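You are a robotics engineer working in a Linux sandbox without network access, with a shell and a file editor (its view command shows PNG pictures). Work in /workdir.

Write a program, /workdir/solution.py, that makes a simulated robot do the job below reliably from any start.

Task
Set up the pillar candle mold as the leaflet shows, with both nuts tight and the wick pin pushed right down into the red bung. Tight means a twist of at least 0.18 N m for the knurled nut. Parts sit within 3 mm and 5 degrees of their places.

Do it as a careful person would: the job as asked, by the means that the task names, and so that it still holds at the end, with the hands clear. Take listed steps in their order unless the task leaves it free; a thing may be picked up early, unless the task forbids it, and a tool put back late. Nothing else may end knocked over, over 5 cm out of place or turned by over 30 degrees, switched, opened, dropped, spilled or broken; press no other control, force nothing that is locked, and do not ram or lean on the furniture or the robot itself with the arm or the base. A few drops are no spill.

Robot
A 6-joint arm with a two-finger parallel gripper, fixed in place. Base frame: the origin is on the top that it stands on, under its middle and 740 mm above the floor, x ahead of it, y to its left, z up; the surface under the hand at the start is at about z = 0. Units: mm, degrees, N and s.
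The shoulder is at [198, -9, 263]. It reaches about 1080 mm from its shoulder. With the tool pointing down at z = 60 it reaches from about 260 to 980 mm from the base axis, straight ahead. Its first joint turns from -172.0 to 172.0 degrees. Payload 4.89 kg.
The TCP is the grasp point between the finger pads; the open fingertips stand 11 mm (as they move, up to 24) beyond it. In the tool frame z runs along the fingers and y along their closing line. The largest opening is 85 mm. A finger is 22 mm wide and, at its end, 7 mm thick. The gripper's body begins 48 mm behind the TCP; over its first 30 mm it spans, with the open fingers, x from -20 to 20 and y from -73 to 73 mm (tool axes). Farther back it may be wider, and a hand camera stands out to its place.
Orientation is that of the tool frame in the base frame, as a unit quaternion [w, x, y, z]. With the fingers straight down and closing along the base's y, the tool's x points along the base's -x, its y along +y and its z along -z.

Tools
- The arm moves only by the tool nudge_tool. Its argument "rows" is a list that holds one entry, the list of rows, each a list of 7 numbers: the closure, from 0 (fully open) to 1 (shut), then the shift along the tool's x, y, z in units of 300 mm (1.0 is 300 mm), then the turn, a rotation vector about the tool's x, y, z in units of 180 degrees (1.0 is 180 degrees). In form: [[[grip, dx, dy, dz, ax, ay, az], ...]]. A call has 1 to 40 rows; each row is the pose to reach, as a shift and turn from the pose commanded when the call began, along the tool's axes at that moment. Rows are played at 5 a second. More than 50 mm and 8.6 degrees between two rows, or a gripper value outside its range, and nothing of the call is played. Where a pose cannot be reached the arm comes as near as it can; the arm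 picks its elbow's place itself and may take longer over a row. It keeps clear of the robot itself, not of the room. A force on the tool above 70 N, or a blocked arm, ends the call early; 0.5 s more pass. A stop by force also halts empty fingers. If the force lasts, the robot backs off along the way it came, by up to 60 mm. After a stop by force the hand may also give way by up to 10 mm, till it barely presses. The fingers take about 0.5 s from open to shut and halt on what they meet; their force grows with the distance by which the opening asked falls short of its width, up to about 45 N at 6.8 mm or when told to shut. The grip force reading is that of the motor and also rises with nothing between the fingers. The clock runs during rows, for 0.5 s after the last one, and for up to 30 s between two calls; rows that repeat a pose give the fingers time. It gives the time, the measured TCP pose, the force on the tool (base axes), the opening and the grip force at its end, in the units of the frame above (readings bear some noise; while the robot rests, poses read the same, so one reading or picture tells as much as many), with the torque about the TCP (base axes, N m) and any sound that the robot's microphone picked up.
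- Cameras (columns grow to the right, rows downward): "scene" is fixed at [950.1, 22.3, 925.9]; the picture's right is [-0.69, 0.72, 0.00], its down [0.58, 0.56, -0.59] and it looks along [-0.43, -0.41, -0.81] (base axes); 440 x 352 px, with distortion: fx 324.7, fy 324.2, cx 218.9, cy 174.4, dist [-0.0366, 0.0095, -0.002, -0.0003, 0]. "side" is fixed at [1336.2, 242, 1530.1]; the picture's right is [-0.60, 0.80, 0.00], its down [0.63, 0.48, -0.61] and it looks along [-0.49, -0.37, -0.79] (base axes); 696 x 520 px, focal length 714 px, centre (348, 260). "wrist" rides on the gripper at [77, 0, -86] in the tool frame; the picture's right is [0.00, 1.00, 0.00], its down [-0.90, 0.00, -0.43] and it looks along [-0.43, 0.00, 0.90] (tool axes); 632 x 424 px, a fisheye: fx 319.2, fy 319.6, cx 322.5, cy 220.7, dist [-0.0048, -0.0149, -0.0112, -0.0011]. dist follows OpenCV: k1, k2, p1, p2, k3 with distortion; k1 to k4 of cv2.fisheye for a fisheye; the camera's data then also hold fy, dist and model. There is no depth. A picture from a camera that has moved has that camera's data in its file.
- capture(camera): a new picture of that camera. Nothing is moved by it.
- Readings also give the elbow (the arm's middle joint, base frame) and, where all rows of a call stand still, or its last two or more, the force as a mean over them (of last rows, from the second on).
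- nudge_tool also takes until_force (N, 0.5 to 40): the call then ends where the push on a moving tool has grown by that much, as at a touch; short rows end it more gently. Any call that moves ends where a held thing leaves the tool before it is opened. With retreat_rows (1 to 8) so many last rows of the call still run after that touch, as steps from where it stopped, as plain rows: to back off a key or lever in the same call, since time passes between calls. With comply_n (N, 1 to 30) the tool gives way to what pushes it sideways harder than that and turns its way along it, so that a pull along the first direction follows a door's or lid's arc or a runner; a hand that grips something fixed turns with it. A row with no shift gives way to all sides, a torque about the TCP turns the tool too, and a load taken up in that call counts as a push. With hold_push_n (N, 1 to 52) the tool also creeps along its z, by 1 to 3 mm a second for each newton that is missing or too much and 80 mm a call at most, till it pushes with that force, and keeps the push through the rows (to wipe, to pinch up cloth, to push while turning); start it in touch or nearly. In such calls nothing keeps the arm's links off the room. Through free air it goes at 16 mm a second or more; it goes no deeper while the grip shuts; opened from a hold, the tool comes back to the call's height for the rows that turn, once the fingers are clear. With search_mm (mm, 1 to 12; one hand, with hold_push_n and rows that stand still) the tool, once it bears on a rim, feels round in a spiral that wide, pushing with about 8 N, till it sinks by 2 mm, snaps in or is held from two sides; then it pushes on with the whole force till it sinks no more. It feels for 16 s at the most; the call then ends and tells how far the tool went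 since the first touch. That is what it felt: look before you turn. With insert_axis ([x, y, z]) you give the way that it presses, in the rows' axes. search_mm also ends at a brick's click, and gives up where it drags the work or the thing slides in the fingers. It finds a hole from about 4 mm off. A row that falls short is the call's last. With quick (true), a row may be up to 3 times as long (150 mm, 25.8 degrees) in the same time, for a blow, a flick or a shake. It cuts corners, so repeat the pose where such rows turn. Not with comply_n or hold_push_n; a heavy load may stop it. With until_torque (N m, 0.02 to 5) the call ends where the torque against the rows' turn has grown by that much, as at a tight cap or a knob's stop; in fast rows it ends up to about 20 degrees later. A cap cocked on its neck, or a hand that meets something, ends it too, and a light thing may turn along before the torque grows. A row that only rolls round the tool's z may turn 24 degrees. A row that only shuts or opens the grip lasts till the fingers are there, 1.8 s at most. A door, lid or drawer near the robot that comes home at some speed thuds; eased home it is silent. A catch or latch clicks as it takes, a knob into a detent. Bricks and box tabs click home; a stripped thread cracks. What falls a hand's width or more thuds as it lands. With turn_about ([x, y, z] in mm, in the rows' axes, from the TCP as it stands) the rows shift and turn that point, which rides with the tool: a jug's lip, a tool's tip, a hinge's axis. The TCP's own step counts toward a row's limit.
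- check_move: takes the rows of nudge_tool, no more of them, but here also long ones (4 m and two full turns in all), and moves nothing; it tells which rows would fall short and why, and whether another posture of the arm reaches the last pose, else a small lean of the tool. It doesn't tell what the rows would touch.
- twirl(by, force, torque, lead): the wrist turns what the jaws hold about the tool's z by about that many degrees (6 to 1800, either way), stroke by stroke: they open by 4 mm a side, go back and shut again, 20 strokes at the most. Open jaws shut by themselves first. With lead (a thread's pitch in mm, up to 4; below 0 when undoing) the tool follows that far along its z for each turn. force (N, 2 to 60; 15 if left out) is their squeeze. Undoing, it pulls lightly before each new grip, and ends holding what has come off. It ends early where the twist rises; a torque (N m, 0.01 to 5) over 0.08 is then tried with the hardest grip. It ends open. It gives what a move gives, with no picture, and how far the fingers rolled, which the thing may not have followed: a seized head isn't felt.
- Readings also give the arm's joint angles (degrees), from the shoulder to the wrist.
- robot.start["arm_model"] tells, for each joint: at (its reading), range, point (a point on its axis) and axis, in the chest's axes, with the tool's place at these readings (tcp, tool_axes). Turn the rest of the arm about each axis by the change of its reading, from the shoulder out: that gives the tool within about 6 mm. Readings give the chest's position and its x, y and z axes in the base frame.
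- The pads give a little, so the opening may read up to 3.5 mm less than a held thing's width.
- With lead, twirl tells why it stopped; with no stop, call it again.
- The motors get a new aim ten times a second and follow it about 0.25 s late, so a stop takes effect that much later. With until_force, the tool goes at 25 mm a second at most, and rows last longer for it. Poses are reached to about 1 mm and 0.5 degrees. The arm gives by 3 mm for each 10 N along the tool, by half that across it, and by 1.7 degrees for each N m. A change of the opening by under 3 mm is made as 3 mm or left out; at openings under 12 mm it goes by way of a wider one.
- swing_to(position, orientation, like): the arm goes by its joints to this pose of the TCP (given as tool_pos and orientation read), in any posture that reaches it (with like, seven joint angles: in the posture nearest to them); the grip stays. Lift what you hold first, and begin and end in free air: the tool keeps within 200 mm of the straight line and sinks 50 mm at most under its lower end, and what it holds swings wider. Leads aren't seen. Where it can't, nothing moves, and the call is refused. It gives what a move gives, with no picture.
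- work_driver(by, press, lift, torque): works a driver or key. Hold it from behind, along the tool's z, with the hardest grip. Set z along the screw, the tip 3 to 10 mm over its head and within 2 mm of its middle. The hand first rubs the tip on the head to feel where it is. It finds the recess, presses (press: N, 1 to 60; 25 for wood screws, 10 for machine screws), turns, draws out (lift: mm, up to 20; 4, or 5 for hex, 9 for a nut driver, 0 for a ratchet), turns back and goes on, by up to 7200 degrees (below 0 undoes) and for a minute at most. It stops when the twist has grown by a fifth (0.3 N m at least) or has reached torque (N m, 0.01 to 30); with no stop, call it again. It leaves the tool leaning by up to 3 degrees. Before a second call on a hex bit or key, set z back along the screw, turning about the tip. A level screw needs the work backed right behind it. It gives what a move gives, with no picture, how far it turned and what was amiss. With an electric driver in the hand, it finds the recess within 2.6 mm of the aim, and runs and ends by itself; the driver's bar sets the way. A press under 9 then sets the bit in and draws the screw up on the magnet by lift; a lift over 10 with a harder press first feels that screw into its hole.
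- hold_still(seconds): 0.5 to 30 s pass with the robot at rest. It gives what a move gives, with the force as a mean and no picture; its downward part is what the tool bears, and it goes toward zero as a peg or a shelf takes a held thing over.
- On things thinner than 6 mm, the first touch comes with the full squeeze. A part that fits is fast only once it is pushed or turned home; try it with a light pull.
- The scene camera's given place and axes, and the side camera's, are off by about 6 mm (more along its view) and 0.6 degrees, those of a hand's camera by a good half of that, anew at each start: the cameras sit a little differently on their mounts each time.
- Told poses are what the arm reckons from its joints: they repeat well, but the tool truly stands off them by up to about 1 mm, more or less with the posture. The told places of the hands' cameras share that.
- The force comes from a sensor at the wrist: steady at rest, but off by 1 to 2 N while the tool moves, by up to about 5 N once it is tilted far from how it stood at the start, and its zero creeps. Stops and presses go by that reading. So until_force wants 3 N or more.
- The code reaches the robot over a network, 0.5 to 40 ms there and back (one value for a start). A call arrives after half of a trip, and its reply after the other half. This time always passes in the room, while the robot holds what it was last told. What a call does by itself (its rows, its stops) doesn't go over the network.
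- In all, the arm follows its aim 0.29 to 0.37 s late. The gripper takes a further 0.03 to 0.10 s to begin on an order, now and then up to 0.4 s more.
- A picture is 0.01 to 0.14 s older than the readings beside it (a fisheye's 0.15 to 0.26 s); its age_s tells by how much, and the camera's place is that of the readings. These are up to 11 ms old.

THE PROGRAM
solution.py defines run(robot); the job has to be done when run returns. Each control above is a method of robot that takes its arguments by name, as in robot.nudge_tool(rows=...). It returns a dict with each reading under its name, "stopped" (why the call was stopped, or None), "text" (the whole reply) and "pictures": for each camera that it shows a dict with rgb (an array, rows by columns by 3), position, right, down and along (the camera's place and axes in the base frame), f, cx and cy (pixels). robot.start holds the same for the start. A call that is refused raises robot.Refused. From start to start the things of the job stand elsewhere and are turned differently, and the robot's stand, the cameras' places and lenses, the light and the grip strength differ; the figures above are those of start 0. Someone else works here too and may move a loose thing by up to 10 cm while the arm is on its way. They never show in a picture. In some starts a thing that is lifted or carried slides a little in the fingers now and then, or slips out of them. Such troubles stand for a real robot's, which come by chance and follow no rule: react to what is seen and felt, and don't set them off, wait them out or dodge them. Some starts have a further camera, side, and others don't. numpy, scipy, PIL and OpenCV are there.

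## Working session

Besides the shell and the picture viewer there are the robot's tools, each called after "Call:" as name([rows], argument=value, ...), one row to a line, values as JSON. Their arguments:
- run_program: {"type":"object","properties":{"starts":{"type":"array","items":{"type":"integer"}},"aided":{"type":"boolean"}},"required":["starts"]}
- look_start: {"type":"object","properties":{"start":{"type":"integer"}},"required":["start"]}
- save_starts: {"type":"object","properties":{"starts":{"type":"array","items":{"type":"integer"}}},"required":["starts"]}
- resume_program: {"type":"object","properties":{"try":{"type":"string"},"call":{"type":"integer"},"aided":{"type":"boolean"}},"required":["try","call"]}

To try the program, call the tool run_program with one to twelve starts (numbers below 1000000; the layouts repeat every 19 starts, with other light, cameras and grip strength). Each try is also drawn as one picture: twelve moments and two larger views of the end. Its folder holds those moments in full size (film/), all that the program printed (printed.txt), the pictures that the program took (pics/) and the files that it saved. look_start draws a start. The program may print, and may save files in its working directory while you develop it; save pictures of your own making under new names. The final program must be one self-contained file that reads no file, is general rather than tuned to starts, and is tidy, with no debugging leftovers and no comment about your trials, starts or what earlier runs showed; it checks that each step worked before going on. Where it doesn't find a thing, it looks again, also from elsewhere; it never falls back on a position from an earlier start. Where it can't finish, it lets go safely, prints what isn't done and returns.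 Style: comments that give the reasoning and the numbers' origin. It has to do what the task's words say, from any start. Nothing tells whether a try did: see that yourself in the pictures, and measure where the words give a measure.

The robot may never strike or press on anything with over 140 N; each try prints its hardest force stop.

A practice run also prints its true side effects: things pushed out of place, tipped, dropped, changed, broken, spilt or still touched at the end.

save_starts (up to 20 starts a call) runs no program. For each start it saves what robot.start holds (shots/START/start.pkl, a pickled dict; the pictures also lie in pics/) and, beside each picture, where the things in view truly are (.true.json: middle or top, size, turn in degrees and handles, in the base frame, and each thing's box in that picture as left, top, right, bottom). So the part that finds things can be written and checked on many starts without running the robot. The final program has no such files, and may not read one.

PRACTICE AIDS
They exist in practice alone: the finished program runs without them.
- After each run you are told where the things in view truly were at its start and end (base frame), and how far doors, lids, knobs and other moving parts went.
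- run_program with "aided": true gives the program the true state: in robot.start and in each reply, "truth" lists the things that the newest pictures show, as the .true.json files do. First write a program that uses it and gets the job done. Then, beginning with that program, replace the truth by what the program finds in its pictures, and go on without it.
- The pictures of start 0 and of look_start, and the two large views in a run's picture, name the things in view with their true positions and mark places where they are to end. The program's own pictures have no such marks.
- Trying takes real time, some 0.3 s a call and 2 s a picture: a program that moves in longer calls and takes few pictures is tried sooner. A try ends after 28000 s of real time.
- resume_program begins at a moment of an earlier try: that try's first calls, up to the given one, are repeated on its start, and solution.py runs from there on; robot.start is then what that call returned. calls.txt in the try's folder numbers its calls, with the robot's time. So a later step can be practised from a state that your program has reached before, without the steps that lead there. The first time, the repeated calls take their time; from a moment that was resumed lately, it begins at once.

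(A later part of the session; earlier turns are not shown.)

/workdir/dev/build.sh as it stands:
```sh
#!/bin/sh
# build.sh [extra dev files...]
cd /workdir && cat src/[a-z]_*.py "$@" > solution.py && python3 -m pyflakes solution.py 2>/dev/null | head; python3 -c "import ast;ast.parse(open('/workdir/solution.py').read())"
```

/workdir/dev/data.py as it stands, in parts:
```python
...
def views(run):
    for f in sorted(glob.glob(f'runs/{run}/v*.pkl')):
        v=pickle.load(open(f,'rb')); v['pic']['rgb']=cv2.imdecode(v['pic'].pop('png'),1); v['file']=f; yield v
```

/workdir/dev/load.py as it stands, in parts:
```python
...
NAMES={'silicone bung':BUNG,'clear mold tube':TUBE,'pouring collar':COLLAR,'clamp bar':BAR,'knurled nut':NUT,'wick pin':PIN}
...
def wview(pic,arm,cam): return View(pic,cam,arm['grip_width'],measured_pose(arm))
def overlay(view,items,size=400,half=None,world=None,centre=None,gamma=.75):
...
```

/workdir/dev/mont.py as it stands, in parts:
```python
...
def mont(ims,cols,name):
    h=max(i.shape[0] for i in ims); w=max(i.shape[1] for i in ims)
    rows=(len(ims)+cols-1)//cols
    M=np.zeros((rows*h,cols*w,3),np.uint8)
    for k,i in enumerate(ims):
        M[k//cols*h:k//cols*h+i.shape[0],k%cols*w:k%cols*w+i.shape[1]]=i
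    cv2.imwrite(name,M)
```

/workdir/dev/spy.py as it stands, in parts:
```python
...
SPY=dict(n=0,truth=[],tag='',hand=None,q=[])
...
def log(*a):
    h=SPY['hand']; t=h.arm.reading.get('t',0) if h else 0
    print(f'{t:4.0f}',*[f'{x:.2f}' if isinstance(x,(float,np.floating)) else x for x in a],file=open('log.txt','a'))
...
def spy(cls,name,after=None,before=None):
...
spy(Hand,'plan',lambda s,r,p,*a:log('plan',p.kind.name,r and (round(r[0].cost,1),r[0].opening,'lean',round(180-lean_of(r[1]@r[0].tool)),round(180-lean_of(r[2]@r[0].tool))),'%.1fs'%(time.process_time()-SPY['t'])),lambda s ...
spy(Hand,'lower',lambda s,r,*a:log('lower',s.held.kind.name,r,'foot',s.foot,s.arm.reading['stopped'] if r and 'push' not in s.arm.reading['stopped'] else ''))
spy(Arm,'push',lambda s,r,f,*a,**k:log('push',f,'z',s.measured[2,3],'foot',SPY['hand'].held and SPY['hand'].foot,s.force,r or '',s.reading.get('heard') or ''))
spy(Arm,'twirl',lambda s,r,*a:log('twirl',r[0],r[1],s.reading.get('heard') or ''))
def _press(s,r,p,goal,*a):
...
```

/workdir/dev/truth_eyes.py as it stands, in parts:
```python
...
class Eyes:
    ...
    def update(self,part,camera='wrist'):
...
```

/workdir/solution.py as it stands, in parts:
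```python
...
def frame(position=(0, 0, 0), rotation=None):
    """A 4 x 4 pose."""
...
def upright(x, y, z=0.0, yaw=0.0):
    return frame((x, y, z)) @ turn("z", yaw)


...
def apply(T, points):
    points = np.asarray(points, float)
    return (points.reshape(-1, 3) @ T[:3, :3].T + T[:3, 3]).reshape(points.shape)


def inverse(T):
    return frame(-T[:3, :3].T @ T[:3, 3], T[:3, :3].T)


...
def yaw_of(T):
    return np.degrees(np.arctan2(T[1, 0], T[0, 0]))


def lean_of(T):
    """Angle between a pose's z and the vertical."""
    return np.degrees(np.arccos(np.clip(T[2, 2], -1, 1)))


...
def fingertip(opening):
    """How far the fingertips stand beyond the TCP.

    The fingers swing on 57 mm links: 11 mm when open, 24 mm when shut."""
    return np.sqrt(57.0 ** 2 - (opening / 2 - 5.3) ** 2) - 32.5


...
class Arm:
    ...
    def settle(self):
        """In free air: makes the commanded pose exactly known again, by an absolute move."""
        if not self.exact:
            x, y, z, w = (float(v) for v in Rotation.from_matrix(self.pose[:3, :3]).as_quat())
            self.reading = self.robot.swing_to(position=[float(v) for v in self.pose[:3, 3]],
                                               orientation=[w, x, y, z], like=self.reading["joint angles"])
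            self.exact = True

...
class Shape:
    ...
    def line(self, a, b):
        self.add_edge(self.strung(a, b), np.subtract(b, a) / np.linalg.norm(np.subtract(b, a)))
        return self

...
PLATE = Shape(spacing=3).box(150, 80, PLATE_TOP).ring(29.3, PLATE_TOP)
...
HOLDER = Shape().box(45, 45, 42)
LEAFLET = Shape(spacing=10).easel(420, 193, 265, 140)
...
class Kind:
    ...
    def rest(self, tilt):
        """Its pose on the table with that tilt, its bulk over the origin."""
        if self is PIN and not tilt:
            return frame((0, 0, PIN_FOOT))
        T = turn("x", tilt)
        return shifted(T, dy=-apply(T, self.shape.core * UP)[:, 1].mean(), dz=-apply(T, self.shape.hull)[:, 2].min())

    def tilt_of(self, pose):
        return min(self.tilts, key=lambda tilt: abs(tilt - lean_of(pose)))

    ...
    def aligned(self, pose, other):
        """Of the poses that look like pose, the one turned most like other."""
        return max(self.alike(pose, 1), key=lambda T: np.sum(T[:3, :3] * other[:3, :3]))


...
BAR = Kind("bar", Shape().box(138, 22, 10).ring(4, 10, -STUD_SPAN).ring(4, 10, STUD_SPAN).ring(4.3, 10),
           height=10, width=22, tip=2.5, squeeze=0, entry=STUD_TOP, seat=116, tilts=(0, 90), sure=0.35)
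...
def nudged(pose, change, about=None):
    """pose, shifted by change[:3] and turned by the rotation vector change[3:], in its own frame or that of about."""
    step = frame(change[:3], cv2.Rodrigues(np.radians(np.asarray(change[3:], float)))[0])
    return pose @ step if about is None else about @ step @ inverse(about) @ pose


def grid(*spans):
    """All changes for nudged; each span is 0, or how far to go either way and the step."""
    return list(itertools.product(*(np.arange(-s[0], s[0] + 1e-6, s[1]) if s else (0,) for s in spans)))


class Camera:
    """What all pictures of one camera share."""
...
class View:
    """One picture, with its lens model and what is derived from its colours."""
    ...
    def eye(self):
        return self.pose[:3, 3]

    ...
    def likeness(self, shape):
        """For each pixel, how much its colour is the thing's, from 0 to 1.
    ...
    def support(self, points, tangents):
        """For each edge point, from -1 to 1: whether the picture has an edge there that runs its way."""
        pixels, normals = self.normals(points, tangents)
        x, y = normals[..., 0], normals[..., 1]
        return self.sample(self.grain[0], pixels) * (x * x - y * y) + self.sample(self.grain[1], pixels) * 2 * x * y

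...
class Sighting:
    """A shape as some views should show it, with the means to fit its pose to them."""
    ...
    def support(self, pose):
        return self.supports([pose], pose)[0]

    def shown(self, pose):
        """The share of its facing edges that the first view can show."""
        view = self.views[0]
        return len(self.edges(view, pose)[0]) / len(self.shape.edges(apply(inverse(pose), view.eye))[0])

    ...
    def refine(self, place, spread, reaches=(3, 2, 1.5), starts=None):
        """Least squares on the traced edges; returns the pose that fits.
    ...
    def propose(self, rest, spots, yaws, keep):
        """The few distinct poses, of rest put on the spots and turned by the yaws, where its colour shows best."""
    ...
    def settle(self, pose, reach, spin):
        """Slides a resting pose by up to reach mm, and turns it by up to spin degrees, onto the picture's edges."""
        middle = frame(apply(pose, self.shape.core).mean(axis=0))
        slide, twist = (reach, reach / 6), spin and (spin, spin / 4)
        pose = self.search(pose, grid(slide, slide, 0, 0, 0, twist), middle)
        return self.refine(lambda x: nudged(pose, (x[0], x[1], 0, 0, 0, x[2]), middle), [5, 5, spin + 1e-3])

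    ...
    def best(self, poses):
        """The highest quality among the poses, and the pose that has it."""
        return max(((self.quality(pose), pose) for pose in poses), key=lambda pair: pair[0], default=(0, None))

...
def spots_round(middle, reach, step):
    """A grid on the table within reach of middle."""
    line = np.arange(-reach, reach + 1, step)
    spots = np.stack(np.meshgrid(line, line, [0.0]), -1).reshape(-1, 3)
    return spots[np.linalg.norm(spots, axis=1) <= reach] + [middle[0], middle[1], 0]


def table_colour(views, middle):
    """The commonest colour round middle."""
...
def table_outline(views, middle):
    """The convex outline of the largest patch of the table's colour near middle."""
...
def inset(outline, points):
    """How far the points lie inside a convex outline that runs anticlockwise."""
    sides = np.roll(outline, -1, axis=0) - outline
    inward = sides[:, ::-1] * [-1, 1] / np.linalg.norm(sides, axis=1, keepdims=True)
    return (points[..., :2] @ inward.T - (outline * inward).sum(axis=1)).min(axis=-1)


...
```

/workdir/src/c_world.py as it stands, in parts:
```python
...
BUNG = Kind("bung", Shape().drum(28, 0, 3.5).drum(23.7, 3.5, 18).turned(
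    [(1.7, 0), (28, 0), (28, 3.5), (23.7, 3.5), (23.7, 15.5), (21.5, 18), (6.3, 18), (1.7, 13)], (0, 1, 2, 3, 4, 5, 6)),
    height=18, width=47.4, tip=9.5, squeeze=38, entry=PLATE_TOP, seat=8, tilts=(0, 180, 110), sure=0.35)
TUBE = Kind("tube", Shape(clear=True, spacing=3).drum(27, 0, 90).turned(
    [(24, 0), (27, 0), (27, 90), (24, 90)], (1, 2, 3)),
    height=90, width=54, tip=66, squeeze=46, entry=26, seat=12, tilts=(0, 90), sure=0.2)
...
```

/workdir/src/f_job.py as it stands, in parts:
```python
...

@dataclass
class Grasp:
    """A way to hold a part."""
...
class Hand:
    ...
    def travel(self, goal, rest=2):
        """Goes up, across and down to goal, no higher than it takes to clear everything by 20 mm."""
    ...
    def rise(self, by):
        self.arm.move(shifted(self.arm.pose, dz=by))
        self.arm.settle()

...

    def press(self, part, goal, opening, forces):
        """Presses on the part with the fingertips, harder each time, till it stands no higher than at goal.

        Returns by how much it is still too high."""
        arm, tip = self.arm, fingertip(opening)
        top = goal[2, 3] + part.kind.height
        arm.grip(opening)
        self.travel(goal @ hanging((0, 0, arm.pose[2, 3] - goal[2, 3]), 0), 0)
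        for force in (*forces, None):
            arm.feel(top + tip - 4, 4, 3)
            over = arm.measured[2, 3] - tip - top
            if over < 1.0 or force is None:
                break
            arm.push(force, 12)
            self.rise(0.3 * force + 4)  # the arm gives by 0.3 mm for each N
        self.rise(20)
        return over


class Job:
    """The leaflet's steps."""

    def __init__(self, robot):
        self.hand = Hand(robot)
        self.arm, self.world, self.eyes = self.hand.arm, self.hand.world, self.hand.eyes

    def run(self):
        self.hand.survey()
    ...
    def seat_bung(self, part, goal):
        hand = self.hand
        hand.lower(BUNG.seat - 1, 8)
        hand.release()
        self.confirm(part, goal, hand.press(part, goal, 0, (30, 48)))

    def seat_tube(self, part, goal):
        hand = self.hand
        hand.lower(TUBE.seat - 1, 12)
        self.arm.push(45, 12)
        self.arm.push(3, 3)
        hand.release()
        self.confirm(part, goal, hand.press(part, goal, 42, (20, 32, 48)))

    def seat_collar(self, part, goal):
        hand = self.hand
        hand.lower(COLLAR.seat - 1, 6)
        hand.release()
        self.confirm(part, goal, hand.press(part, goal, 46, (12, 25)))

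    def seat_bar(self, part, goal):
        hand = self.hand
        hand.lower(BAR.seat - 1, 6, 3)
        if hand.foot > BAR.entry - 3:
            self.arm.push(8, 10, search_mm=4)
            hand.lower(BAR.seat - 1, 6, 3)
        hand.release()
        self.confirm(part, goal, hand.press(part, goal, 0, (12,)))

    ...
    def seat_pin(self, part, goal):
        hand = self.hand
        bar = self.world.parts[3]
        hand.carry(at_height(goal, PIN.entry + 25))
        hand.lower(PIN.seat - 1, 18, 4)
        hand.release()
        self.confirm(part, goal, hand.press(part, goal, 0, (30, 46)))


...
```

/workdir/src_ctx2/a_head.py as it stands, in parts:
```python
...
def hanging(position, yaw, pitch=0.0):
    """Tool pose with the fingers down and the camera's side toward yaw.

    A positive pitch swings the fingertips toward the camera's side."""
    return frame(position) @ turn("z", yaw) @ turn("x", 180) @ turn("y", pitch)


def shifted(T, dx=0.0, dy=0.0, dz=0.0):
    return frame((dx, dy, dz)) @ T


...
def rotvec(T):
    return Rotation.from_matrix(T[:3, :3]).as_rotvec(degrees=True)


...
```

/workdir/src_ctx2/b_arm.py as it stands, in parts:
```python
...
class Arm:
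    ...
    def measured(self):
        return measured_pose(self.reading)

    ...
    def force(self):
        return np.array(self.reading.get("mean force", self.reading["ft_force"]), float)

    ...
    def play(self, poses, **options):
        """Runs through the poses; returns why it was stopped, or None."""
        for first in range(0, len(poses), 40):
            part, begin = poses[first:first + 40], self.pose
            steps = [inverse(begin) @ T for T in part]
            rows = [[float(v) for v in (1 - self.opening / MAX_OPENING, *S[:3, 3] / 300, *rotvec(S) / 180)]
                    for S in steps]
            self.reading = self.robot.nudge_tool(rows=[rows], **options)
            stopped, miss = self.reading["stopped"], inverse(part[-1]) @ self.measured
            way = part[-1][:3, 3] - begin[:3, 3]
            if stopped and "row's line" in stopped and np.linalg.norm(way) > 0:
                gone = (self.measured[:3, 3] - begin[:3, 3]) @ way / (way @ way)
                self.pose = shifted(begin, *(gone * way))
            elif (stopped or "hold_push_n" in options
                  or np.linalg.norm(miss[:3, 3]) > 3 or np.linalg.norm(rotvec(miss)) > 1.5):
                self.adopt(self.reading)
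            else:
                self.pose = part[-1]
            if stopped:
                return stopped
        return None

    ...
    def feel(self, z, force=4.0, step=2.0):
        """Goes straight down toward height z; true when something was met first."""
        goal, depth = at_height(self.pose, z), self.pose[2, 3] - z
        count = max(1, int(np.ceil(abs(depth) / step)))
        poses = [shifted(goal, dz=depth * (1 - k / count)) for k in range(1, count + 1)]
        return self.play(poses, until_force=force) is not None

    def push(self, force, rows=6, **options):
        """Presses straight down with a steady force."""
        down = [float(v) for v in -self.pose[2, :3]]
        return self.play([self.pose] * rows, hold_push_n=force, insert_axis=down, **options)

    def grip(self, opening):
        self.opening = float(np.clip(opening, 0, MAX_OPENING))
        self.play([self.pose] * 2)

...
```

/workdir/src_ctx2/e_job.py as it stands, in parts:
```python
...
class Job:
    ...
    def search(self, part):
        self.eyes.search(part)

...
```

```bash
cd /workdir && rm -f .gitignore src/e_job.py && cat > src/e_eyes.py <<'E'
class Eyes:
    """Fills the world from pictures and keeps it up to date."""

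    def __init__(self, robot, arm, world):
        self.robot, self.arm, self.world = robot, arm, world
        self.wrist = Camera()
        self.lens = apply(inverse(arm.measured), robot.start["pictures"]["wrist"]["position"])  # in the tool frame
        # The scene camera is too coarse for the parts, but it is aimed at the work.
        self.scene = View(robot.start["pictures"]["scene"], Camera())
        self.middle = self.scene.eye - self.scene.pose[:3, 2] * self.scene.eye[2] / self.scene.pose[2, 2]
        self.scene.camera.table = table_colour([self.scene], self.middle)
        self.outline = table_outline([self.scene], self.middle)

    def look(self):
        picture = self.robot.capture(camera="wrist")["pictures"]["wrist"]
        return View(picture, self.wrist, self.arm.width, self.arm.measured)

    def spots(self, middle, reach, step, margin=0):
        spots = spots_round(middle, reach, step)
        return spots[inset(self.outline, spots) > margin]

    # -------- what stays in place

    def learn_table(self, views):
        self.wrist.table = table_colour(views, self.middle)
        self.outline = table_outline([self.scene, *views], self.middle)
        for view in views:
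            view.likeness.cache_clear()

    def find_leaflet(self, views):
        """The leaflet is the tallest thing on the table, so it is found first."""
        sighting, poses = Sighting(LEAFLET, [self.scene, *views]), []
        # It hides the table behind it, so it may stand outside the outline.
        for pose in sighting.propose(np.eye(4), self.spots(self.middle, 700, 30, -120), np.arange(0, 360, 12), 3):
            for finer in sighting.propose(np.eye(4), spots_round(pose[:3, 3], 60, 8), yaw_of(pose) + np.arange(-15, 16, 3), 1):
                poses.append(sighting.settle(finer, 36, 6))
        quality, pose = sighting.best(poses)
        if quality > 0.2:
            self.world.leaflet.pose = pose

    def find_plate(self, view):
        sighting = Sighting(PLATE, [view], self.world, [self.world.plate])
        poses = sighting.propose(np.eye(4), self.spots(self.middle, 600, 8, 50), np.arange(0, 180, 8), 3)
        quality, pose = sighting.best([sighting.settle(pose, 9, 6) for pose in poses])
        if quality > 0.28:
            self.world.plate.pose = pose

    def calibrate(self, views):
        """Fits the plate and the camera's true place on the hand to views from all sides; true if they agree."""
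        plate, starts = self.world.plate, []
        for view in views:
            single = Sighting(PLATE, [view])
            rough = single.search(plate.pose, grid((15, 1.5), (15, 1.5), 0, 0, 0, (3, 3)))
            starts.append(single.refine(lambda x: nudged(rough, x), [5, 5, 5, 0.5, 0.5, 1], (4, 2)))

        def place(x):
            self.wrist.mount = nudged(np.eye(4), x[3:])
            return nudged(plate.pose, (x[0], x[1], 0, 0, 0, x[2]))

        sighting = Sighting(PLATE, views)
        # The mount is said to be off by some 3 mm, more along the view, and 0.4 degrees.
        plate.pose = sighting.refine(place, [10, 10, 3, 3, 3, 5, 0.4, 0.4, 0.4], (2, 2, 1.5), starts)
        return sighting.support(plate.pose) > 0.5

    def find_holder(self, views, pin):
        sighting = Sighting(HOLDER, views, self.world, [pin, self.world.holder])
        poses = [sighting.settle(upright(*pin.pose[:2, 3], 0, yaw), 6, 12) for yaw in range(0, 90, 22)]
        self.world.holder.pose = sighting.best(poses)[1]

    # -------- the parts

    def locate(self, part, views, spots, tilts=(0,)):
        """The quality and the pose of the best sighting of the part on the spots."""
        kind, poses = part.kind, []
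        sighting = Sighting(kind.shape, views, self.world, [part])
        for tilt in tilts:
            yaws = np.arange(0, 180, 6) if kind is BAR else np.arange(0, 360, 10) if tilt % 180 else [0]
            poses += [sighting.settle(pose, 6, 6 * (len(yaws) > 1)) for pose in sighting.propose(kind.rest(tilt), spots, yaws, 3)]
        return sighting.best(poses)

    def find(self, part, views, tilts=(0,)):
        """Looks for the part all over the table; true if it was found."""
        quality, pose = self.locate(part, views, self.spots(self.world.plate.pose[:3, 3], 700, 5, 10), tilts)
        if quality > part.kind.sure:
            part.pose = pose
        return quality > part.kind.sure

    def follow(self, part, view):
        """Measures the part where it was known to be or, if it was moved, near there; true if it was seen."""
        kind = part.kind
        sighting = Sighting(kind.shape, [view], self.world, [part])
        turnable = kind is BAR or 30 < lean_of(part.pose) < 150
        quality, pose = sighting.best([sighting.settle(part.pose, 6, 6 * turnable)])
        # Someone may move a thing by up to 100 mm.
        moved = self.locate(part, [view], self.spots(part.pose[:3, 3], 130, 3), [kind.tilt_of(part.pose)])
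        if moved[0] > quality + 0.05:
            quality, pose = moved[0], kind.aligned(moved[1], part.pose)
        if quality > kind.sure:
            part.pose = pose
        return quality > kind.sure

    def watch(self, view, besides):
        """Follows the other loose parts that no longer show where the view should have them."""
        for part in self.world.parts:
            if part is not besides and part.pose is not None and not part.fitted:
                sighting = Sighting(part.shape, [view], self.world, [part])
                if sighting.shown(part.pose) > 0.4 and sighting.quality(sighting.settle(part.pose, 3, 0)) < part.kind.sure:
                    self.follow(part, view)

    def in_hand(self, part, hold):
        """The held part's pose in the tool frame, given what it was before; None if it is not seen there."""
        view, tool = self.look(), self.arm.measured
        sighting = Sighting(part.shape, [view])
        pads = tool @ frame((0, 0, fingertip(self.arm.width) - 5))
        kept = sighting.search(tool @ hold, grid((4, 1), (2, 1), 0, 0, 0, 0), pads)
        kept = sighting.refine(lambda x: nudged(kept, (x[0], x[1], 0, 0, 0, 0), pads), [3, 2])
        # Flat pads leave it free to slide along them and to swing about their closing line.
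        slid = sighting.search(kept, grid((10, 1.25), 0, (10, 1.25), 0, (24, 4), 0), pads)
        slid = sighting.refine(lambda x: nudged(slid, (x[0], x[1], x[2], 0, x[3], 0), pads), [3, 1, 3, 5])
        pose = slid if sighting.support(slid) > sighting.support(kept) + 0.05 else kept
        return inverse(tool) @ pose if sighting.support(pose) > 0.2 else None


E
dev/build.sh dev/spy.py; ls src; python3 -c "exec(open('solution.py').read())"
```

```text
a_head.py
b_arm.py
c_world.py
d_view.py
e_eyes.py
f_job.py
```

Call:
run_program(starts=[0], aided=true)

```text
start 0: the program ran to its end; ended at 917 s after 336 calls; force stops 1, the hardest at 90 N; side effects: none; picture: runs/014_start0/film.png
truly, at the start (base frame, mm): silicone bung middle [733.0, -241.0, 9.0], turned 62.0 degrees; clear mold tube middle [637.0, -203.0, 45.0], turned 74.0 degrees; pouring collar middle [787.0, -344.0, 11.0], turned -18.0 degrees; clamp bar middle [332.0, -263.0, 5.0], turned -173.0 degrees; wick pin middle [401.0, -415.0, 73.0], turned 180.0 degrees; knurled nut middle [483.0, -285.0, 8.0], turned 155.0 degrees; knurled nut middle [339.0, -407.0, 8.0], turned -27.0 degrees; short cream pillar candle middle [33.0, -652.0, 30.0], turned 165.0 degrees; tall cream pillar candle middle [-50.0, -674.0, 40.0], turned -171.0 degrees
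truly, at the end (base frame, mm): silicone bung middle [600.0, -334.0, 18.0], turned -2.0 degrees; clear mold tube middle [600.0, -334.0, 67.0], turned 65.0 degrees; pouring collar middle [787.0, -344.0, 11.0], turned -18.0 degrees; clamp bar middle [332.0, -263.0, 5.0], turned -173.0 degrees; wick pin middle [401.0, -415.0, 73.0], turned 180.0 degrees; knurled nut middle [483.0, -285.0, 8.0], turned 155.0 degrees; knurled nut middle [339.0, -407.0, 8.0], turned -27.0 degrees
Not done: the tube could not be fitted
```

```bash
cd /workdir && cat runs/014_start0/log.txt | cut -c1-190
```

```text
   5 leaflet v0 q=0.63
   5 plate v0 q=0.62
  14 leaflet v2 q=0.67
  36 calib True 0.78 [ 1.  -0.3 -2.6] [-0.1  0.1 -0. ] [ 599.2 -333.8] 179.97
  36 find pin True v6 q=0.55 (array([ 400. , -415.8,    6. ]), 0)
  36 find bung True v6 q=0.35,0.88 (array([ 733.2, -240.5,    0. ]), 0)
  36 find bar True v6 q=0.81 (array([ 330.3, -262.8,    0. ]), 0)
  36 find collar True v6 q=0.77 (array([ 786.6, -343.8,    0. ]), 0)
  36 find nut True v6 q=0.71 (array([ 481.6, -284.4,    0. ]), 0)
  36 find nut True v6 q=0.39 (array([ 338.4, -406.9,    0. ]), 0)
  36 find tube True v6 q=0.48 (array([ 636.2, -202.6,    0. ]), 0)
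  36 plan bung (0.0, 61.4, 'lean', 0, 0) 0.2s
  46 follow bung True v7 q=0.76,0.76 moved 0.9 err[-0.3 -0.3  0. ] tilt0/0
  48 follow bung True v8 q=0.75,0.75 moved 0.2 err[-0.5 -0.5  0. ] tilt0/0
  53 in_hand bung v9 q= w 41.90 d [-4.   0.2  4.8] -3.70 err[-3.2 -0.1  4.2] tilt0/3
  59 in_hand bung v10 q= w 41.90 d [ 0.2 -1.3  0. ] 0.00 err[-3.1 -1.   3.6] tilt3/0
  62 in_hand bung v11 q= w 41.90 d [-0.3  0.2  0. ] -0.00 err[-2.8 -0.4  4.5] tilt3/0
  66 lower bung False foot 8.47 
  74 push 30 z 49.80 foot None [-3.4  2.4 22.7] stopped in row 9: the force on the tool passed its limit at 90 N (the readings are from after the stop); the commanded pose is now the measure
  78 press bung over 0.05 v12 err[-0.8  0.2  0. ] tilt0/0
  78 plan tube (0.0, 68, 'lean', 0, 0) 0.0s
  82 follow tube True v13 q=0.43,0.22 moved 0.7 err[-1.3 -0.1  0. ] tilt0/0
  84 follow tube True v14 q=0.50,0.47 moved 0.2 err[-1.2 -0.   0. ] tilt0/0
  89 in_hand tube v15 q= w 54.10 d [-0.2 -0.2  0. ] 0.00 err[ 1.  -0.4  0. ] tilt0/0
  93 in_hand tube v16 q= w 54.10 d [ 0.3 -0.  -0. ] 0.00 err[ 1.2 -0.7 -0.4] tilt0/0
  96 in_hand tube v17 q= w 54.10 d [-0.  -0.1  0. ] -0.00 err[ 0.9 -0.7  0.2] tilt0/0
 101 lower tube True foot 16.39 stopped in row 14: the force on the tool changed by as much as was asked; the commanded pose now lies on the row's line, as far along as the tool got
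 104 push 45 z 72.50 foot -13.70 [-1.6  2.4 24.2]  
 105 push 3 z 72.60 foot -13.60 [ 5.3 -1.4  9.4]  
 112 press tube over -15.80 v18 err[ -0.8   0.2 -21. ] tilt1/0
 112 RAISE confirm Slipped the tube stands -16 mm off its seat None None [ 599.1 -333.5  128.9]
 125 find tube False v20 q=0.04 False
 138 find tube False v22 q=0.15 False
 152 find tube False v24 q=0.12 False
 164 find tube True v26 q=0.31 (array([ 601.2, -356.3,    0. ]), 0)
 164 plan tube (0.0, 68, 'lean', 0, 0) 0.0s
 169 follow tube False v27 q=0.00,0.02 moved 0.0 err[  1.2 -22.3 -22. ] tilt0/0
 169 RAISE fetch Slipped the tube is not where it was None None [ 601.1 -356.8  195.6]
 182 find tube False v29 q=0.03 False
 195 find tube False v31 q=0.15 False
 209 find tube False v33 q=0.10 False
 221 find tube True v35 q=0.30 (array([ 601.1, -356.3,    0. ]), 0)
 221 plan tube (0.0, 68, 'lean', 0, 0) 0.0s
 226 follow tube False v36 q=0.00,0.04 moved 0.0 err[  1.1 -22.3 -22. ] tilt0/0
 226 RAISE fetch Slipped the tube is not where it was None None [ 600.9 -356.8  196.4]
 239 find tube False v38 q=0.04 False
 252 find tube False v40 q=0.15 False
 266 find tube False v42 q=0.13 False
 278 find tube True v44 q=0.32 (array([ 601.3, -356.5,    0. ]), 0)
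 278 plan tube (0.0, 68, 'lean', 0, 0) 0.0s
 283 follow tube False v45 q=0.00,0.05 moved 0.0 err[  1.3 -22.5 -22. ] tilt0/0
 283 RAISE fetch Slipped the tube is not where it was None None [ 601.2 -357.2  196. ]
 296 find tube False v47 q=0.03 False
 310 find tube False v49 q=0.16 False
 323 find tube False v51 q=0.11 False
 336 find tube True v53 q=0.32 (array([ 601.2, -356.1,    0. ]), 0)
 336 plan tube (0.0, 68, 'lean', 0, 0) 0.0s
 340 follow tube False v54 q=0.00,0.03 moved 0.0 err[  1.2 -22.1 -22. ] tilt0/0
 340 RAISE fetch Slipped the tube is not where it was None None [ 601.4 -356.4  196.1]
 354 find tube False v56 q=0.03 False
 367 find tube False v58 q=0.15 False
 381 find tube False v60 q=0.10 False
 393 find tube False v62 q=0.15 False
 403 find tube False v64 q=0.15 False
 417 find tube False v66 q=0.11 False
 431 find tube True v68 q=0.37 (array([ 569.2, -365.2,    0. ]), 0)
 431 plan tube (0.0, 68, 'lean', 0, 0) 0.0s
 437 follow tube False v69 q=0.00,0.07 moved 0.0 err[-30.8 -31.2 -22. ] tilt0/0
 437 RAISE fetch Slipped the tube is not where it was None None [ 568.9 -364.9  196. ]
 449 find tube False v71 q=0.05 False
 462 find tube False v73 q=0.16 False
 476 find tube False v75 q=0.12 False
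 488 find tube False v77 q=0.14 False
 497 find tube False v79 q=0.15 False
 512 find tube False v81 q=0.06 False
 525 find tube True v83 q=0.34 (array([ 570.5, -364. ,    0. ]), 0)
 525 plan tube (0.0, 68, 'lean', 0, 0) 0.0s
 532 follow tube False v84 q=0.00,0.05 moved 0.0 err[-29.5 -30.  -22. ] tilt0/0
 532 RAISE fetch Slipped the tube is not where it was None None [ 570.  -364.   196.5]
 544 find tube False v86 q=0.02 False
 557 find tube False v88 q=0.15 False
 571 find tube False v90 q=0.12 False
 583 find tube True v92 q=0.31 (array([ 601.4, -356.2,    0. ]), 0)
 583 plan tube (0.0, 68, 'lean', 0, 0) 0.0s
 588 follow tube False v93 q=0.00,0.02 moved 0.0 err[  1.4 -22.2 -22. ] tilt0/0
 588 RAISE fetch Slipped the tube is not where it was None None [ 600.9 -356.3  195.8]
 601 find tube False v95 q=0.03 False
 614 find tube False v97 q=0.15 False
 628 find tube False v99 q=0.09 False
 640 find tube True v101 q=0.30 (array([ 601.4, -356.4,    0. ]), 0)
 640 plan tube (0.0, 68, 'lean', 0, 0) 0.0s
 645 follow tube False v102 q=0.00,0.02 moved 0.0 err[  1.4 -22.4 -22. ] tilt0/0
 645 RAISE fetch Slipped the tube is not where it was None None [ 601.4 -356.4  196. ]
 659 find tube False v104 q=0.03 False
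 671 find tube False v106 q=0.15 False
 685 find tube False v108 q=0.10 False
 697 find tube False v110 q=0.15 False
 707 find tube True v112 q=0.27 (array([ 571. , -346.8,    0. ]), 0)
 707 plan tube (4.0, 68, 'lean', 8, 8) 0.1s
 713 follow tube False v113 q=0.00,0.01 moved 0.0 err[-29.  -12.8 -22. ] tilt0/0
 713 RAISE fetch Slipped the tube is not where it was None None [ 573.2 -348.7  197.6]
 725 find tube False v115 q=0.04 False
 738 find tube False v117 q=0.15 False
 752 find tube False v119 q=0.13 False
 764 find tube True v121 q=0.32 (array([ 601.1, -356.5,    0. ]), 0)
 764 plan tube (0.0, 68, 'lean', 0, 0) 0.0s
 769 follow tube False v122 q=0.00,0.05 moved 0.0 err[  1.1 -22.5 -22. ] tilt0/0
 769 RAISE fetch Slipped the tube is not where it was None None [ 600.8 -356.2  196.4]
 783 find tube False v124 q=0.05 False
 796 find tube False v126 q=0.14 False
 810 find tube False v128 q=0.11 False
 822 find tube False v130 q=0.15 False
 832 find tube False v132 q=0.15 False
 846 find tube False v134 q=0.10 False
 860 find tube True v136 q=0.36 (array([ 570. , -364.8,    0. ]), 0)
 860 plan tube (0.0, 68, 'lean', 0, 0) 0.0s
 866 follow tube False v137 q=0.00,0.06 moved 0.0 err[-30.  -30.8 -22. ] tilt0/0
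 866 RAISE fetch Slipped the tube is not where it was None None [ 569.5 -364.8  195.8]
 879 find tube False v139 q=0.01 False
 891 find tube False v141 q=0.15 False
 905 find tube False v143 q=0.10 False
 917 find tube True v145 q=0.32 (array([ 601.1, -356.4,    0. ]), 0)
 917 RAISE fit Trouble the tube could not be fitted None None [ 599.  -133.8  259.9]
```

```bash
cd /workdir && sed -n 18,62p runs/014_start0/calls.txt | tr '\n' ';' ; cat > tmp/m3.py <<'E'
exec(open('dev/load.py').read())
def vv(v):
    cam=Camera(); cam.mount=v['mount']; cam.table=v['table']; return wview(v['pic'],v['arm'],cam)
V=list(views('014_start0'))[:20]
ims=[]
for i,k in ((8,BUNG),(9,BUNG),(10,BUNG),(12,BUNG),(15,TUBE),(18,TUBE)):
    v=V[i]; w=vv(v); t=[t for t in v['truth'] if NAMES.get(t['name']) is k][0]
    p=upright(*t['centre'][:2],t['centre'][2]-k.height/2); p0=p
    p=Sighting(k.shape,[w]).refine(lambda x:nudged(p0,(x[0],x[1],0,0,0,0)),[3,3]); print(t,p[:3,3])
    ims.append(overlay(w,[(k.shape,p)],560))
mont(ims,3,'tmp/a.png')
E
python3 tmp/m3.py
```

```text
18 48.3 s nudge_tool;19 48.3 s capture;20 49.5 s nudge_tool;21 51.3 s nudge_tool;22 53.1 s nudge_tool;23 53.1 s capture;24 58.6 s nudge_tool;25 58.6 s capture;26 59.8 s nudge_tool;27 61.9 s nudge_tool;28 61.9 s capture;29 63.0 s nudge_tool;30 65.9 s nudge_tool;31 67.1 s nudge_tool;32 67.9 s nudge_tool;33 69.3 s nudge_tool;34 70.2 s nudge_tool;35 71.7 s nudge_tool;36 73.9 s nudge_tool;37 74.7 s nudge_tool;38 75.5 s swing_to;39 77.4 s nudge_tool;40 78.2 s nudge_tool;41 78.2 s capture;42 81.6 s nudge_tool;43 81.6 s capture;44 83.7 s nudge_tool;45 83.7 s capture;46 84.8 s nudge_tool;47 87.2 s nudge_tool;48 89.1 s nudge_tool;49 89.1 s capture;50 92.7 s nudge_tool;51 92.7 s capture;52 93.9 s nudge_tool;53 95.9 s nudge_tool;54 95.9 s capture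;55 97.1 s nudge_tool;56 100.6 s nudge_tool;57 103.6 s nudge_tool;58 104.8 s nudge_tool;59 106.5 s nudge_tool;60 107.5 s nudge_tool;61 108.3 s swing_to;62 109.6 s nudge_tool;{'name': 'silicone bung', 'centre': [733.0, -241.0, 9.0], 'size': [56.0, 56.0, 18.0], 'yaw': 62.0, 'tilt': 0, 'foot_top_z': [0.0, 18.0]} [ 732.56 -241.49    0.  ]
{'name': 'silicone bung', 'centre': [733.0, -241.0, 9.0], 'size': [56.0, 56.0, 18.0], 'yaw': 63.0, 'tilt': 0, 'foot_top_z': [0.0, 18.0]} [ 733.04 -241.09    0.  ]
{'name': 'silicone bung', 'centre': [597.0, -332.0, 168.0], 'size': [56.0, 56.0, 18.0], 'yaw': -2.0, 'tilt': 3, 'foot_top_z': [157.0, 180.0]} [ 597.75 -331.58  159.  ]
{'name': 'silicone bung', 'centre': [600.0, -334.0, 17.0], 'size': [56.0, 56.0, 18.0], 'yaw': -2.0, 'tilt': 0, 'foot_top_z': [8.0, 26.0]} [ 599.4  -334.13    8.  ]
{'name': 'clear mold tube', 'centre': [637.0, -203.0, 45.0], 'size': [54.0, 54.0, 90.0], 'yaw': 74.0, 'tilt': 0, 'foot_top_z': [0.0, 90.0]} [ 635.89 -202.98    0.  ]
{'name': 'clear mold tube', 'centre': [600.0, -334.0, 78.0], 'size': [54.0, 54.0, 90.0], 'yaw': 65.0, 'tilt': 1, 'foot_top_z': [32.0, 123.0]} [ 598.78 -333.54   33.  ]
```

View /workdir/tmp/a.png

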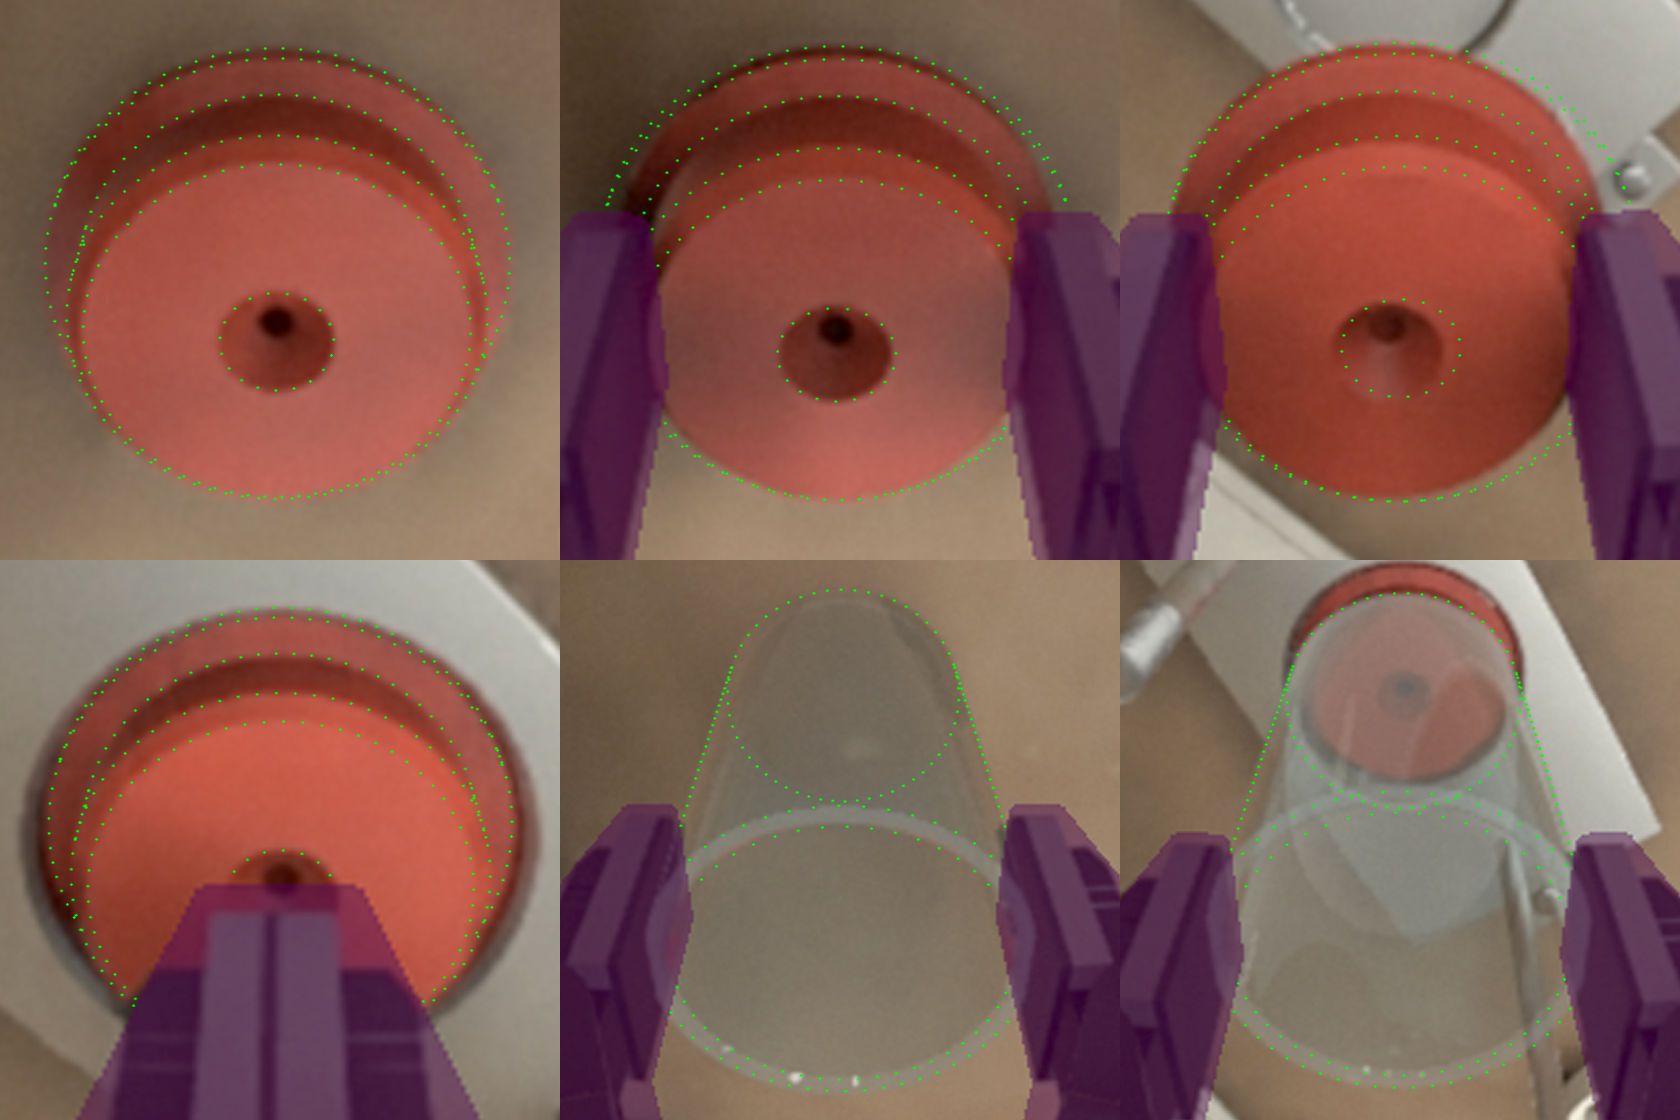

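```bash
cd /workdir && cat > tmp/x1.py <<'E'
def run(robot):
    def go(dz,n,rest=0,**k):
        r=robot.nudge_tool(rows=[[[1,0,0,dz*min(i,n)/n/300,0,0,0] for i in range(1,n+1+rest)]],**k)
        print(dz,n,k,'t',r['t'],r['tool_pos'],r['ft_force'],r.get('mean force'),r['grip_width'],(r['stopped'] or '')[:170]); return r
    print(robot.start['tool_pos'],robot.start['ft_force'],robot.start['stopped'])
    for i in range(6): go(3,3,2)
    go(0,3); robot.hold_still(seconds=1); go(-18,4,2)
    go(25,25,until_force=40); go(0,3); go(-8,4,2)
    go(10,5,2); go(25,25,until_force=38); go(0,3); go(-12,4,2)
    go(25,12,until_force=4)
    go(0,12,hold_push_n=30); go(0,6,hold_push_n=30); go(-14,4,2)
    go(25,12,until_force=4)
    go(0,12,hold_push_n=48); go(-20,4,2)
E
cp tmp/x1.py solution.py
```

```text
(no output)
```

Call:
resume_program(try="014_start0", call=35)

```text
start 0: the program ran to its end; ended at 119 s after 23 calls; force stops 0; side effects: mold seal is still touched; picture: runs/015_start0/film.png
truly, at the start (base frame, mm): silicone bung middle [733.0, -241.0, 9.0], turned 62.0 degrees; clear mold tube middle [637.0, -203.0, 45.0], turned 74.0 degrees; pouring collar middle [787.0, -344.0, 11.0], turned -18.0 degrees; clamp bar middle [332.0, -263.0, 5.0], turned -173.0 degrees; wick pin middle [401.0, -415.0, 73.0], turned 180.0 degrees; knurled nut middle [483.0, -285.0, 8.0], turned 155.0 degrees; knurled nut middle [339.0, -407.0, 8.0], turned -27.0 degrees; short cream pillar candle middle [33.0, -652.0, 30.0], turned 165.0 degrees; tall cream pillar candle middle [-50.0, -674.0, 40.0], turned -171.0 degrees
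truly, at the end (base frame, mm): silicone bung middle [601.0, -335.0, 17.0], turned -2.0 degrees; clear mold tube middle [637.0, -203.0, 45.0], turned 74.0 degrees; pouring collar middle [787.0, -344.0, 11.0], turned -18.0 degrees; clamp bar middle [332.0, -263.0, 5.0], turned -173.0 degrees; wick pin middle [401.0, -415.0, 73.0], turned 180.0 degrees; knurled nut middle [483.0, -285.0, 8.0], turned 155.0 degrees; knurled nut middle [339.0, -407.0, 8.0], turned -27.0 degrees; leaflet middle [666.0, -575.0, 133.0], turned 178.0 degrees
was asked; the commanded pose now lies on the row's line, as far along as the tool got
3 3 {} t 73.3 [599.4, -334.4, 54.7] [-1.2, 0.9, 7.6] [-1.17, 1.2, 7.53] 0.0 
3 3 {} t 75.0 [599.3, -334.5, 53.9] [-2.2, 1.8, 13.4] [-2.23, 1.8, 13.6] 0.0 
3 3 {} t 76.6 [599.4, -334.4, 53.4] [-1.8, 1.4, 18.5] [-1.84, 1.49, 18.34] 0.0 
3 3 {} t 78.2 [599.3, -334.6, 53.2] [-3.4, 2.5, 25.4] [-3.32, 2.54, 25.34] 0.0 
3 3 {} t 79.8 [599.3, -334.6, 52.8] [-4.1, 3.1, 29.6] [-4.21, 3.13, 30.14] 0.0 
3 3 {} t 81.5 [600.5, -335.3, 48.3] [-1.9, 1.1, 28.7] [-1.83, 1.37, 28.05] 0.0 
0 3 {} t 82.7 [600.5, -335.3, 48.3] [-2.5, 2.0, 29.7] [-1.98, 1.47, 28.12] 0.0 
-18 4 {} t 86.0 [599.1, -333.9, 54.7] [0.4, -0.2, 0.1] [0.16, -0.31, 0.11] 0.0 
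25 25 {'until_force': 40} t 91.6 [599.5, -334.2, 49.3] [-0.2, 1.2, 8.0] None 0.0 stopped in row 25: the force on the tool changed by as much as was asked; the commanded pose now lies on the row's line, as far along as the tool got
0 3 {} t 92.8 [599.5, -334.3, 49.5] [-0.6, 1.2, 8.2] [-0.5, 1.1, 8.23] 0.0 
-8 4 {} t 94.6 [599.3, -333.8, 54.8] [0.2, -0.4, 0.1] [0.37, -0.41, 0.16] 0.0 
10 5 {} t 96.7 [599.4, -334.2, 50.0] [-2.7, 2.3, 13.0] [-2.73, 2.31, 12.89] 0.0 
25 25 {'until_force': 38} t 101.2 [599.7, -334.2, 49.4] [-1.1, 1.2, 8.9] None 0.0 stopped in row 20: the force on the tool changed by as much as was asked; the commanded pose now lies on the row's line, as far along as the tool got
0 3 {} t 102.4 [599.7, -334.2, 49.7] [0.8, -0.3, 8.1] [0.45, -0.17, 8.05] 0.0 
-12 4 {} t 104.2 [599.0, -333.6, 58.2] [0.3, -0.3, 0.0] [0.53, -0.28, -0.09] 0.0 
25 12 {'until_force': 4} t 106.0 [599.2, -333.9, 50.0] [0.1, -0.7, 1.2] None 0.0 stopped in row 6: the force on the tool changed by as much as was asked; the commanded pose now lies on the row's line, as far along as the tool got
0 12 {'hold_push_n': 30} t 109.0 [599.4, -334.0, 48.0] [-6.8, 5.3, 28.4] [-6.34, 5.16, 26.28] 0.0 
0 6 {'hold_push_n': 30} t 110.8 [599.5, -334.1, 48.0] [-8.1, 6.7, 32.3] [-7.19, 5.86, 29.87] 0.0 
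-14 4 {} t 112.7 [599.4, -334.3, 50.0] [0.0, -0.4, 0.3] [0.15, -0.4, 0.58] 0.0 
25 12 {'until_force': 4} t 113.7 [599.4, -334.3, 50.0] [0.2, -0.4, 0.5] None 0.0 stopped in row 2: the force on the tool changed by as much as was asked; the commanded pose now lies on the row's line, as far along as the tool got
0 12 {'hold_push_n': 48} t 116.7 [599.6, -334.2, 47.2] [-10.9, 10.2, 47.4] [-9.4, 8.46, 39.79] 0.0 
-20 4 {} t 118.5 [599.4, -334.2, 49.5] [-0.7, 1.2, 5.3] [-0.63, 1.16, 5.11] 0.0
```

```bash
cd /workdir && python3 - <<'E'
def sub(p,a,b):
    s=open(p).read(); assert a in s,(p,a); open(p,'w').write(s.replace(a,b))
p='src/b_arm.py'
sub(p,'''            elif (stopped or "hold_push_n" in options
                  or np.linalg.norm(miss[:3, 3]) > 3 or np.linalg.norm(rotvec(miss)) > 1.5):
''','''            elif stopped or "hold_push_n" in options or (short and self.force[2] < 6):  # a loaded arm only gives
''')
sub(p,'''            way = part[-1][:3, 3] - begin[:3, 3]
            if stopped and''','''            short = np.linalg.norm(miss[:3, 3]) > 3 or np.linalg.norm(rotvec(miss)) > 1.5
            way = part[-1][:3, 3] - begin[:3, 3]
            if stopped and''')
sub(p,'''    def push(self, force, rows=6, **options):
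        """Presses straight down with a steady force."""
        down = [float(v) for v in -self.pose[2, :3]]
        return self.play([self.pose] * rows, hold_push_n=force, insert_axis=down, **options)
''','''    def bear_down(self, force, lowest):
        """Builds up a downward force, without letting the tool sink under height lowest.

        It goes in steps of about 6 N, so that a push fit does not slam home when it gives."""
        for _ in range(25):
            x, y, z = self.force
            if z > force - 1.5 or self.measured[2, 3] < lowest:
                break
            # The arm gives by 0.3 mm for each N along the tool and by half that across it.
            # Yielding to the side force keeps the fingertips from sliding off.
            step = np.array([0.15 * x, 0.15 * y, -np.clip(0.35 * (force - z), 1, 3)])
            if self.play([shifted(self.pose, *(step * min(k, 3) / 3)) for k in range(1, 6)]):
                break

    def grope(self, reach):
        """Feels round in a spiral till what it holds sinks into a hole or onto a stud."""
        down = [float(v) for v in -self.pose[2, :3]]
        self.play([self.pose] * 10, hold_push_n=8, insert_axis=down, search_mm=reach)
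''')
p='src/f_job.py'
s=open(p).read()
a=s.index("    def press(self, part, goal"); b=s.index("class Job:")
s=s[:a]+'''    def press(self, part, goal, opening, force):
        """Presses on the part with the fingertips; returns by how much it then stands higher than at goal."""
        arm = self.arm
        seated = goal[2, 3] + part.kind.height + fingertip(opening)
        arm.grip(opening)
        self.travel(goal @ hanging((0, 0, arm.pose[2, 3] - goal[2, 3]), 0), 0)
        if arm.feel(seated - 4, 4, 3) and force:
            arm.bear_down(force, seated - 5)
            self.rise(arm.measured[2, 3] + 7 - arm.pose[2, 3])
            arm.feel(seated - 4, 4, 2)
        over = arm.measured[2, 3] - seated
        self.rise(20)
        return over


'''+s[b:]
s=s.replace("        self.arm.push(45, 12)\n        self.arm.push(3, 3)\n","").replace("self.arm.push(8, 10, search_mm=4)","self.arm.grope(4)")
s=s.replace("0, (30, 48)))","0, FIRM))").replace("42, (20, 32, 48)))","42, FIRM))").replace("46, (12, 25)))","46, 12))").replace("0, (12,)))","0, 0))").replace("0, (30, 46)))","0, FIRM))")
s=s.replace('''@dataclass
class Grasp:''','''FIRM = 51.0  # N; push fits take up to 45 N, and the arm stops itself at 70 N


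@dataclass
class Grasp:''')
open(p,'w').write(s)
p='src/e_eyes.py'
sub(p,'''        sighting = Sighting(part.shape, [view])
        pads = tool @ frame((0, 0, fingertip(self.arm.width) - 5))
        kept = sighting.search(tool @ hold, grid''','''        sighting = Sighting(part.shape, [view])
        pads = tool @ frame((0, 0, fingertip(self.arm.width) - 5))
        # The rubber bung is squashed to the opening.
        squash = np.diag([1, min(1, (self.arm.width + 0.5) / BUNG.width) if part.kind is BUNG else 1, 1, 1])
        kept = sighting.search(tool @ squash @ hold, grid''')
sub(p,"return inverse(tool) @ pose if","return np.linalg.inv(tool @ squash) @ pose if")
p='dev/spy.py'
s=open(p).read()
a=s.index("spy(Arm,'push'"); b=s.index("spy(Arm,'twirl'")
s=s[:a]+'''spy(Arm,'bear_down',lambda s,r,f,low:log('bear',f,'from',SPY['z']-low-5,'to',s.measured[2,3]-low-5,s.force,(s.reading['stopped'] or '')[:70],s.reading.get('heard') or ''),lambda s,*a:SPY.update(z=s.measured[2,3]))
spy(Arm,'grope',lambda s,r,*a:log('grope foot',SPY['hand'].foot,(s.reading['stopped'] or '')[:70]))
'''+s[b:]
s=s.replace("s.arm.reading['stopped'] if r and 'push' not in s.arm.reading['stopped'] else ''","s.arm.reading['stopped'][:80] if r and 'as was asked' not in s.arm.reading['stopped'] else ''")
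open(p,'w').write(s)
E
sed -i 's/for _ in range(12):\n            try/XX/' src/f_job.py; dev/build.sh dev/spy.py
```

```text
(no output)
```

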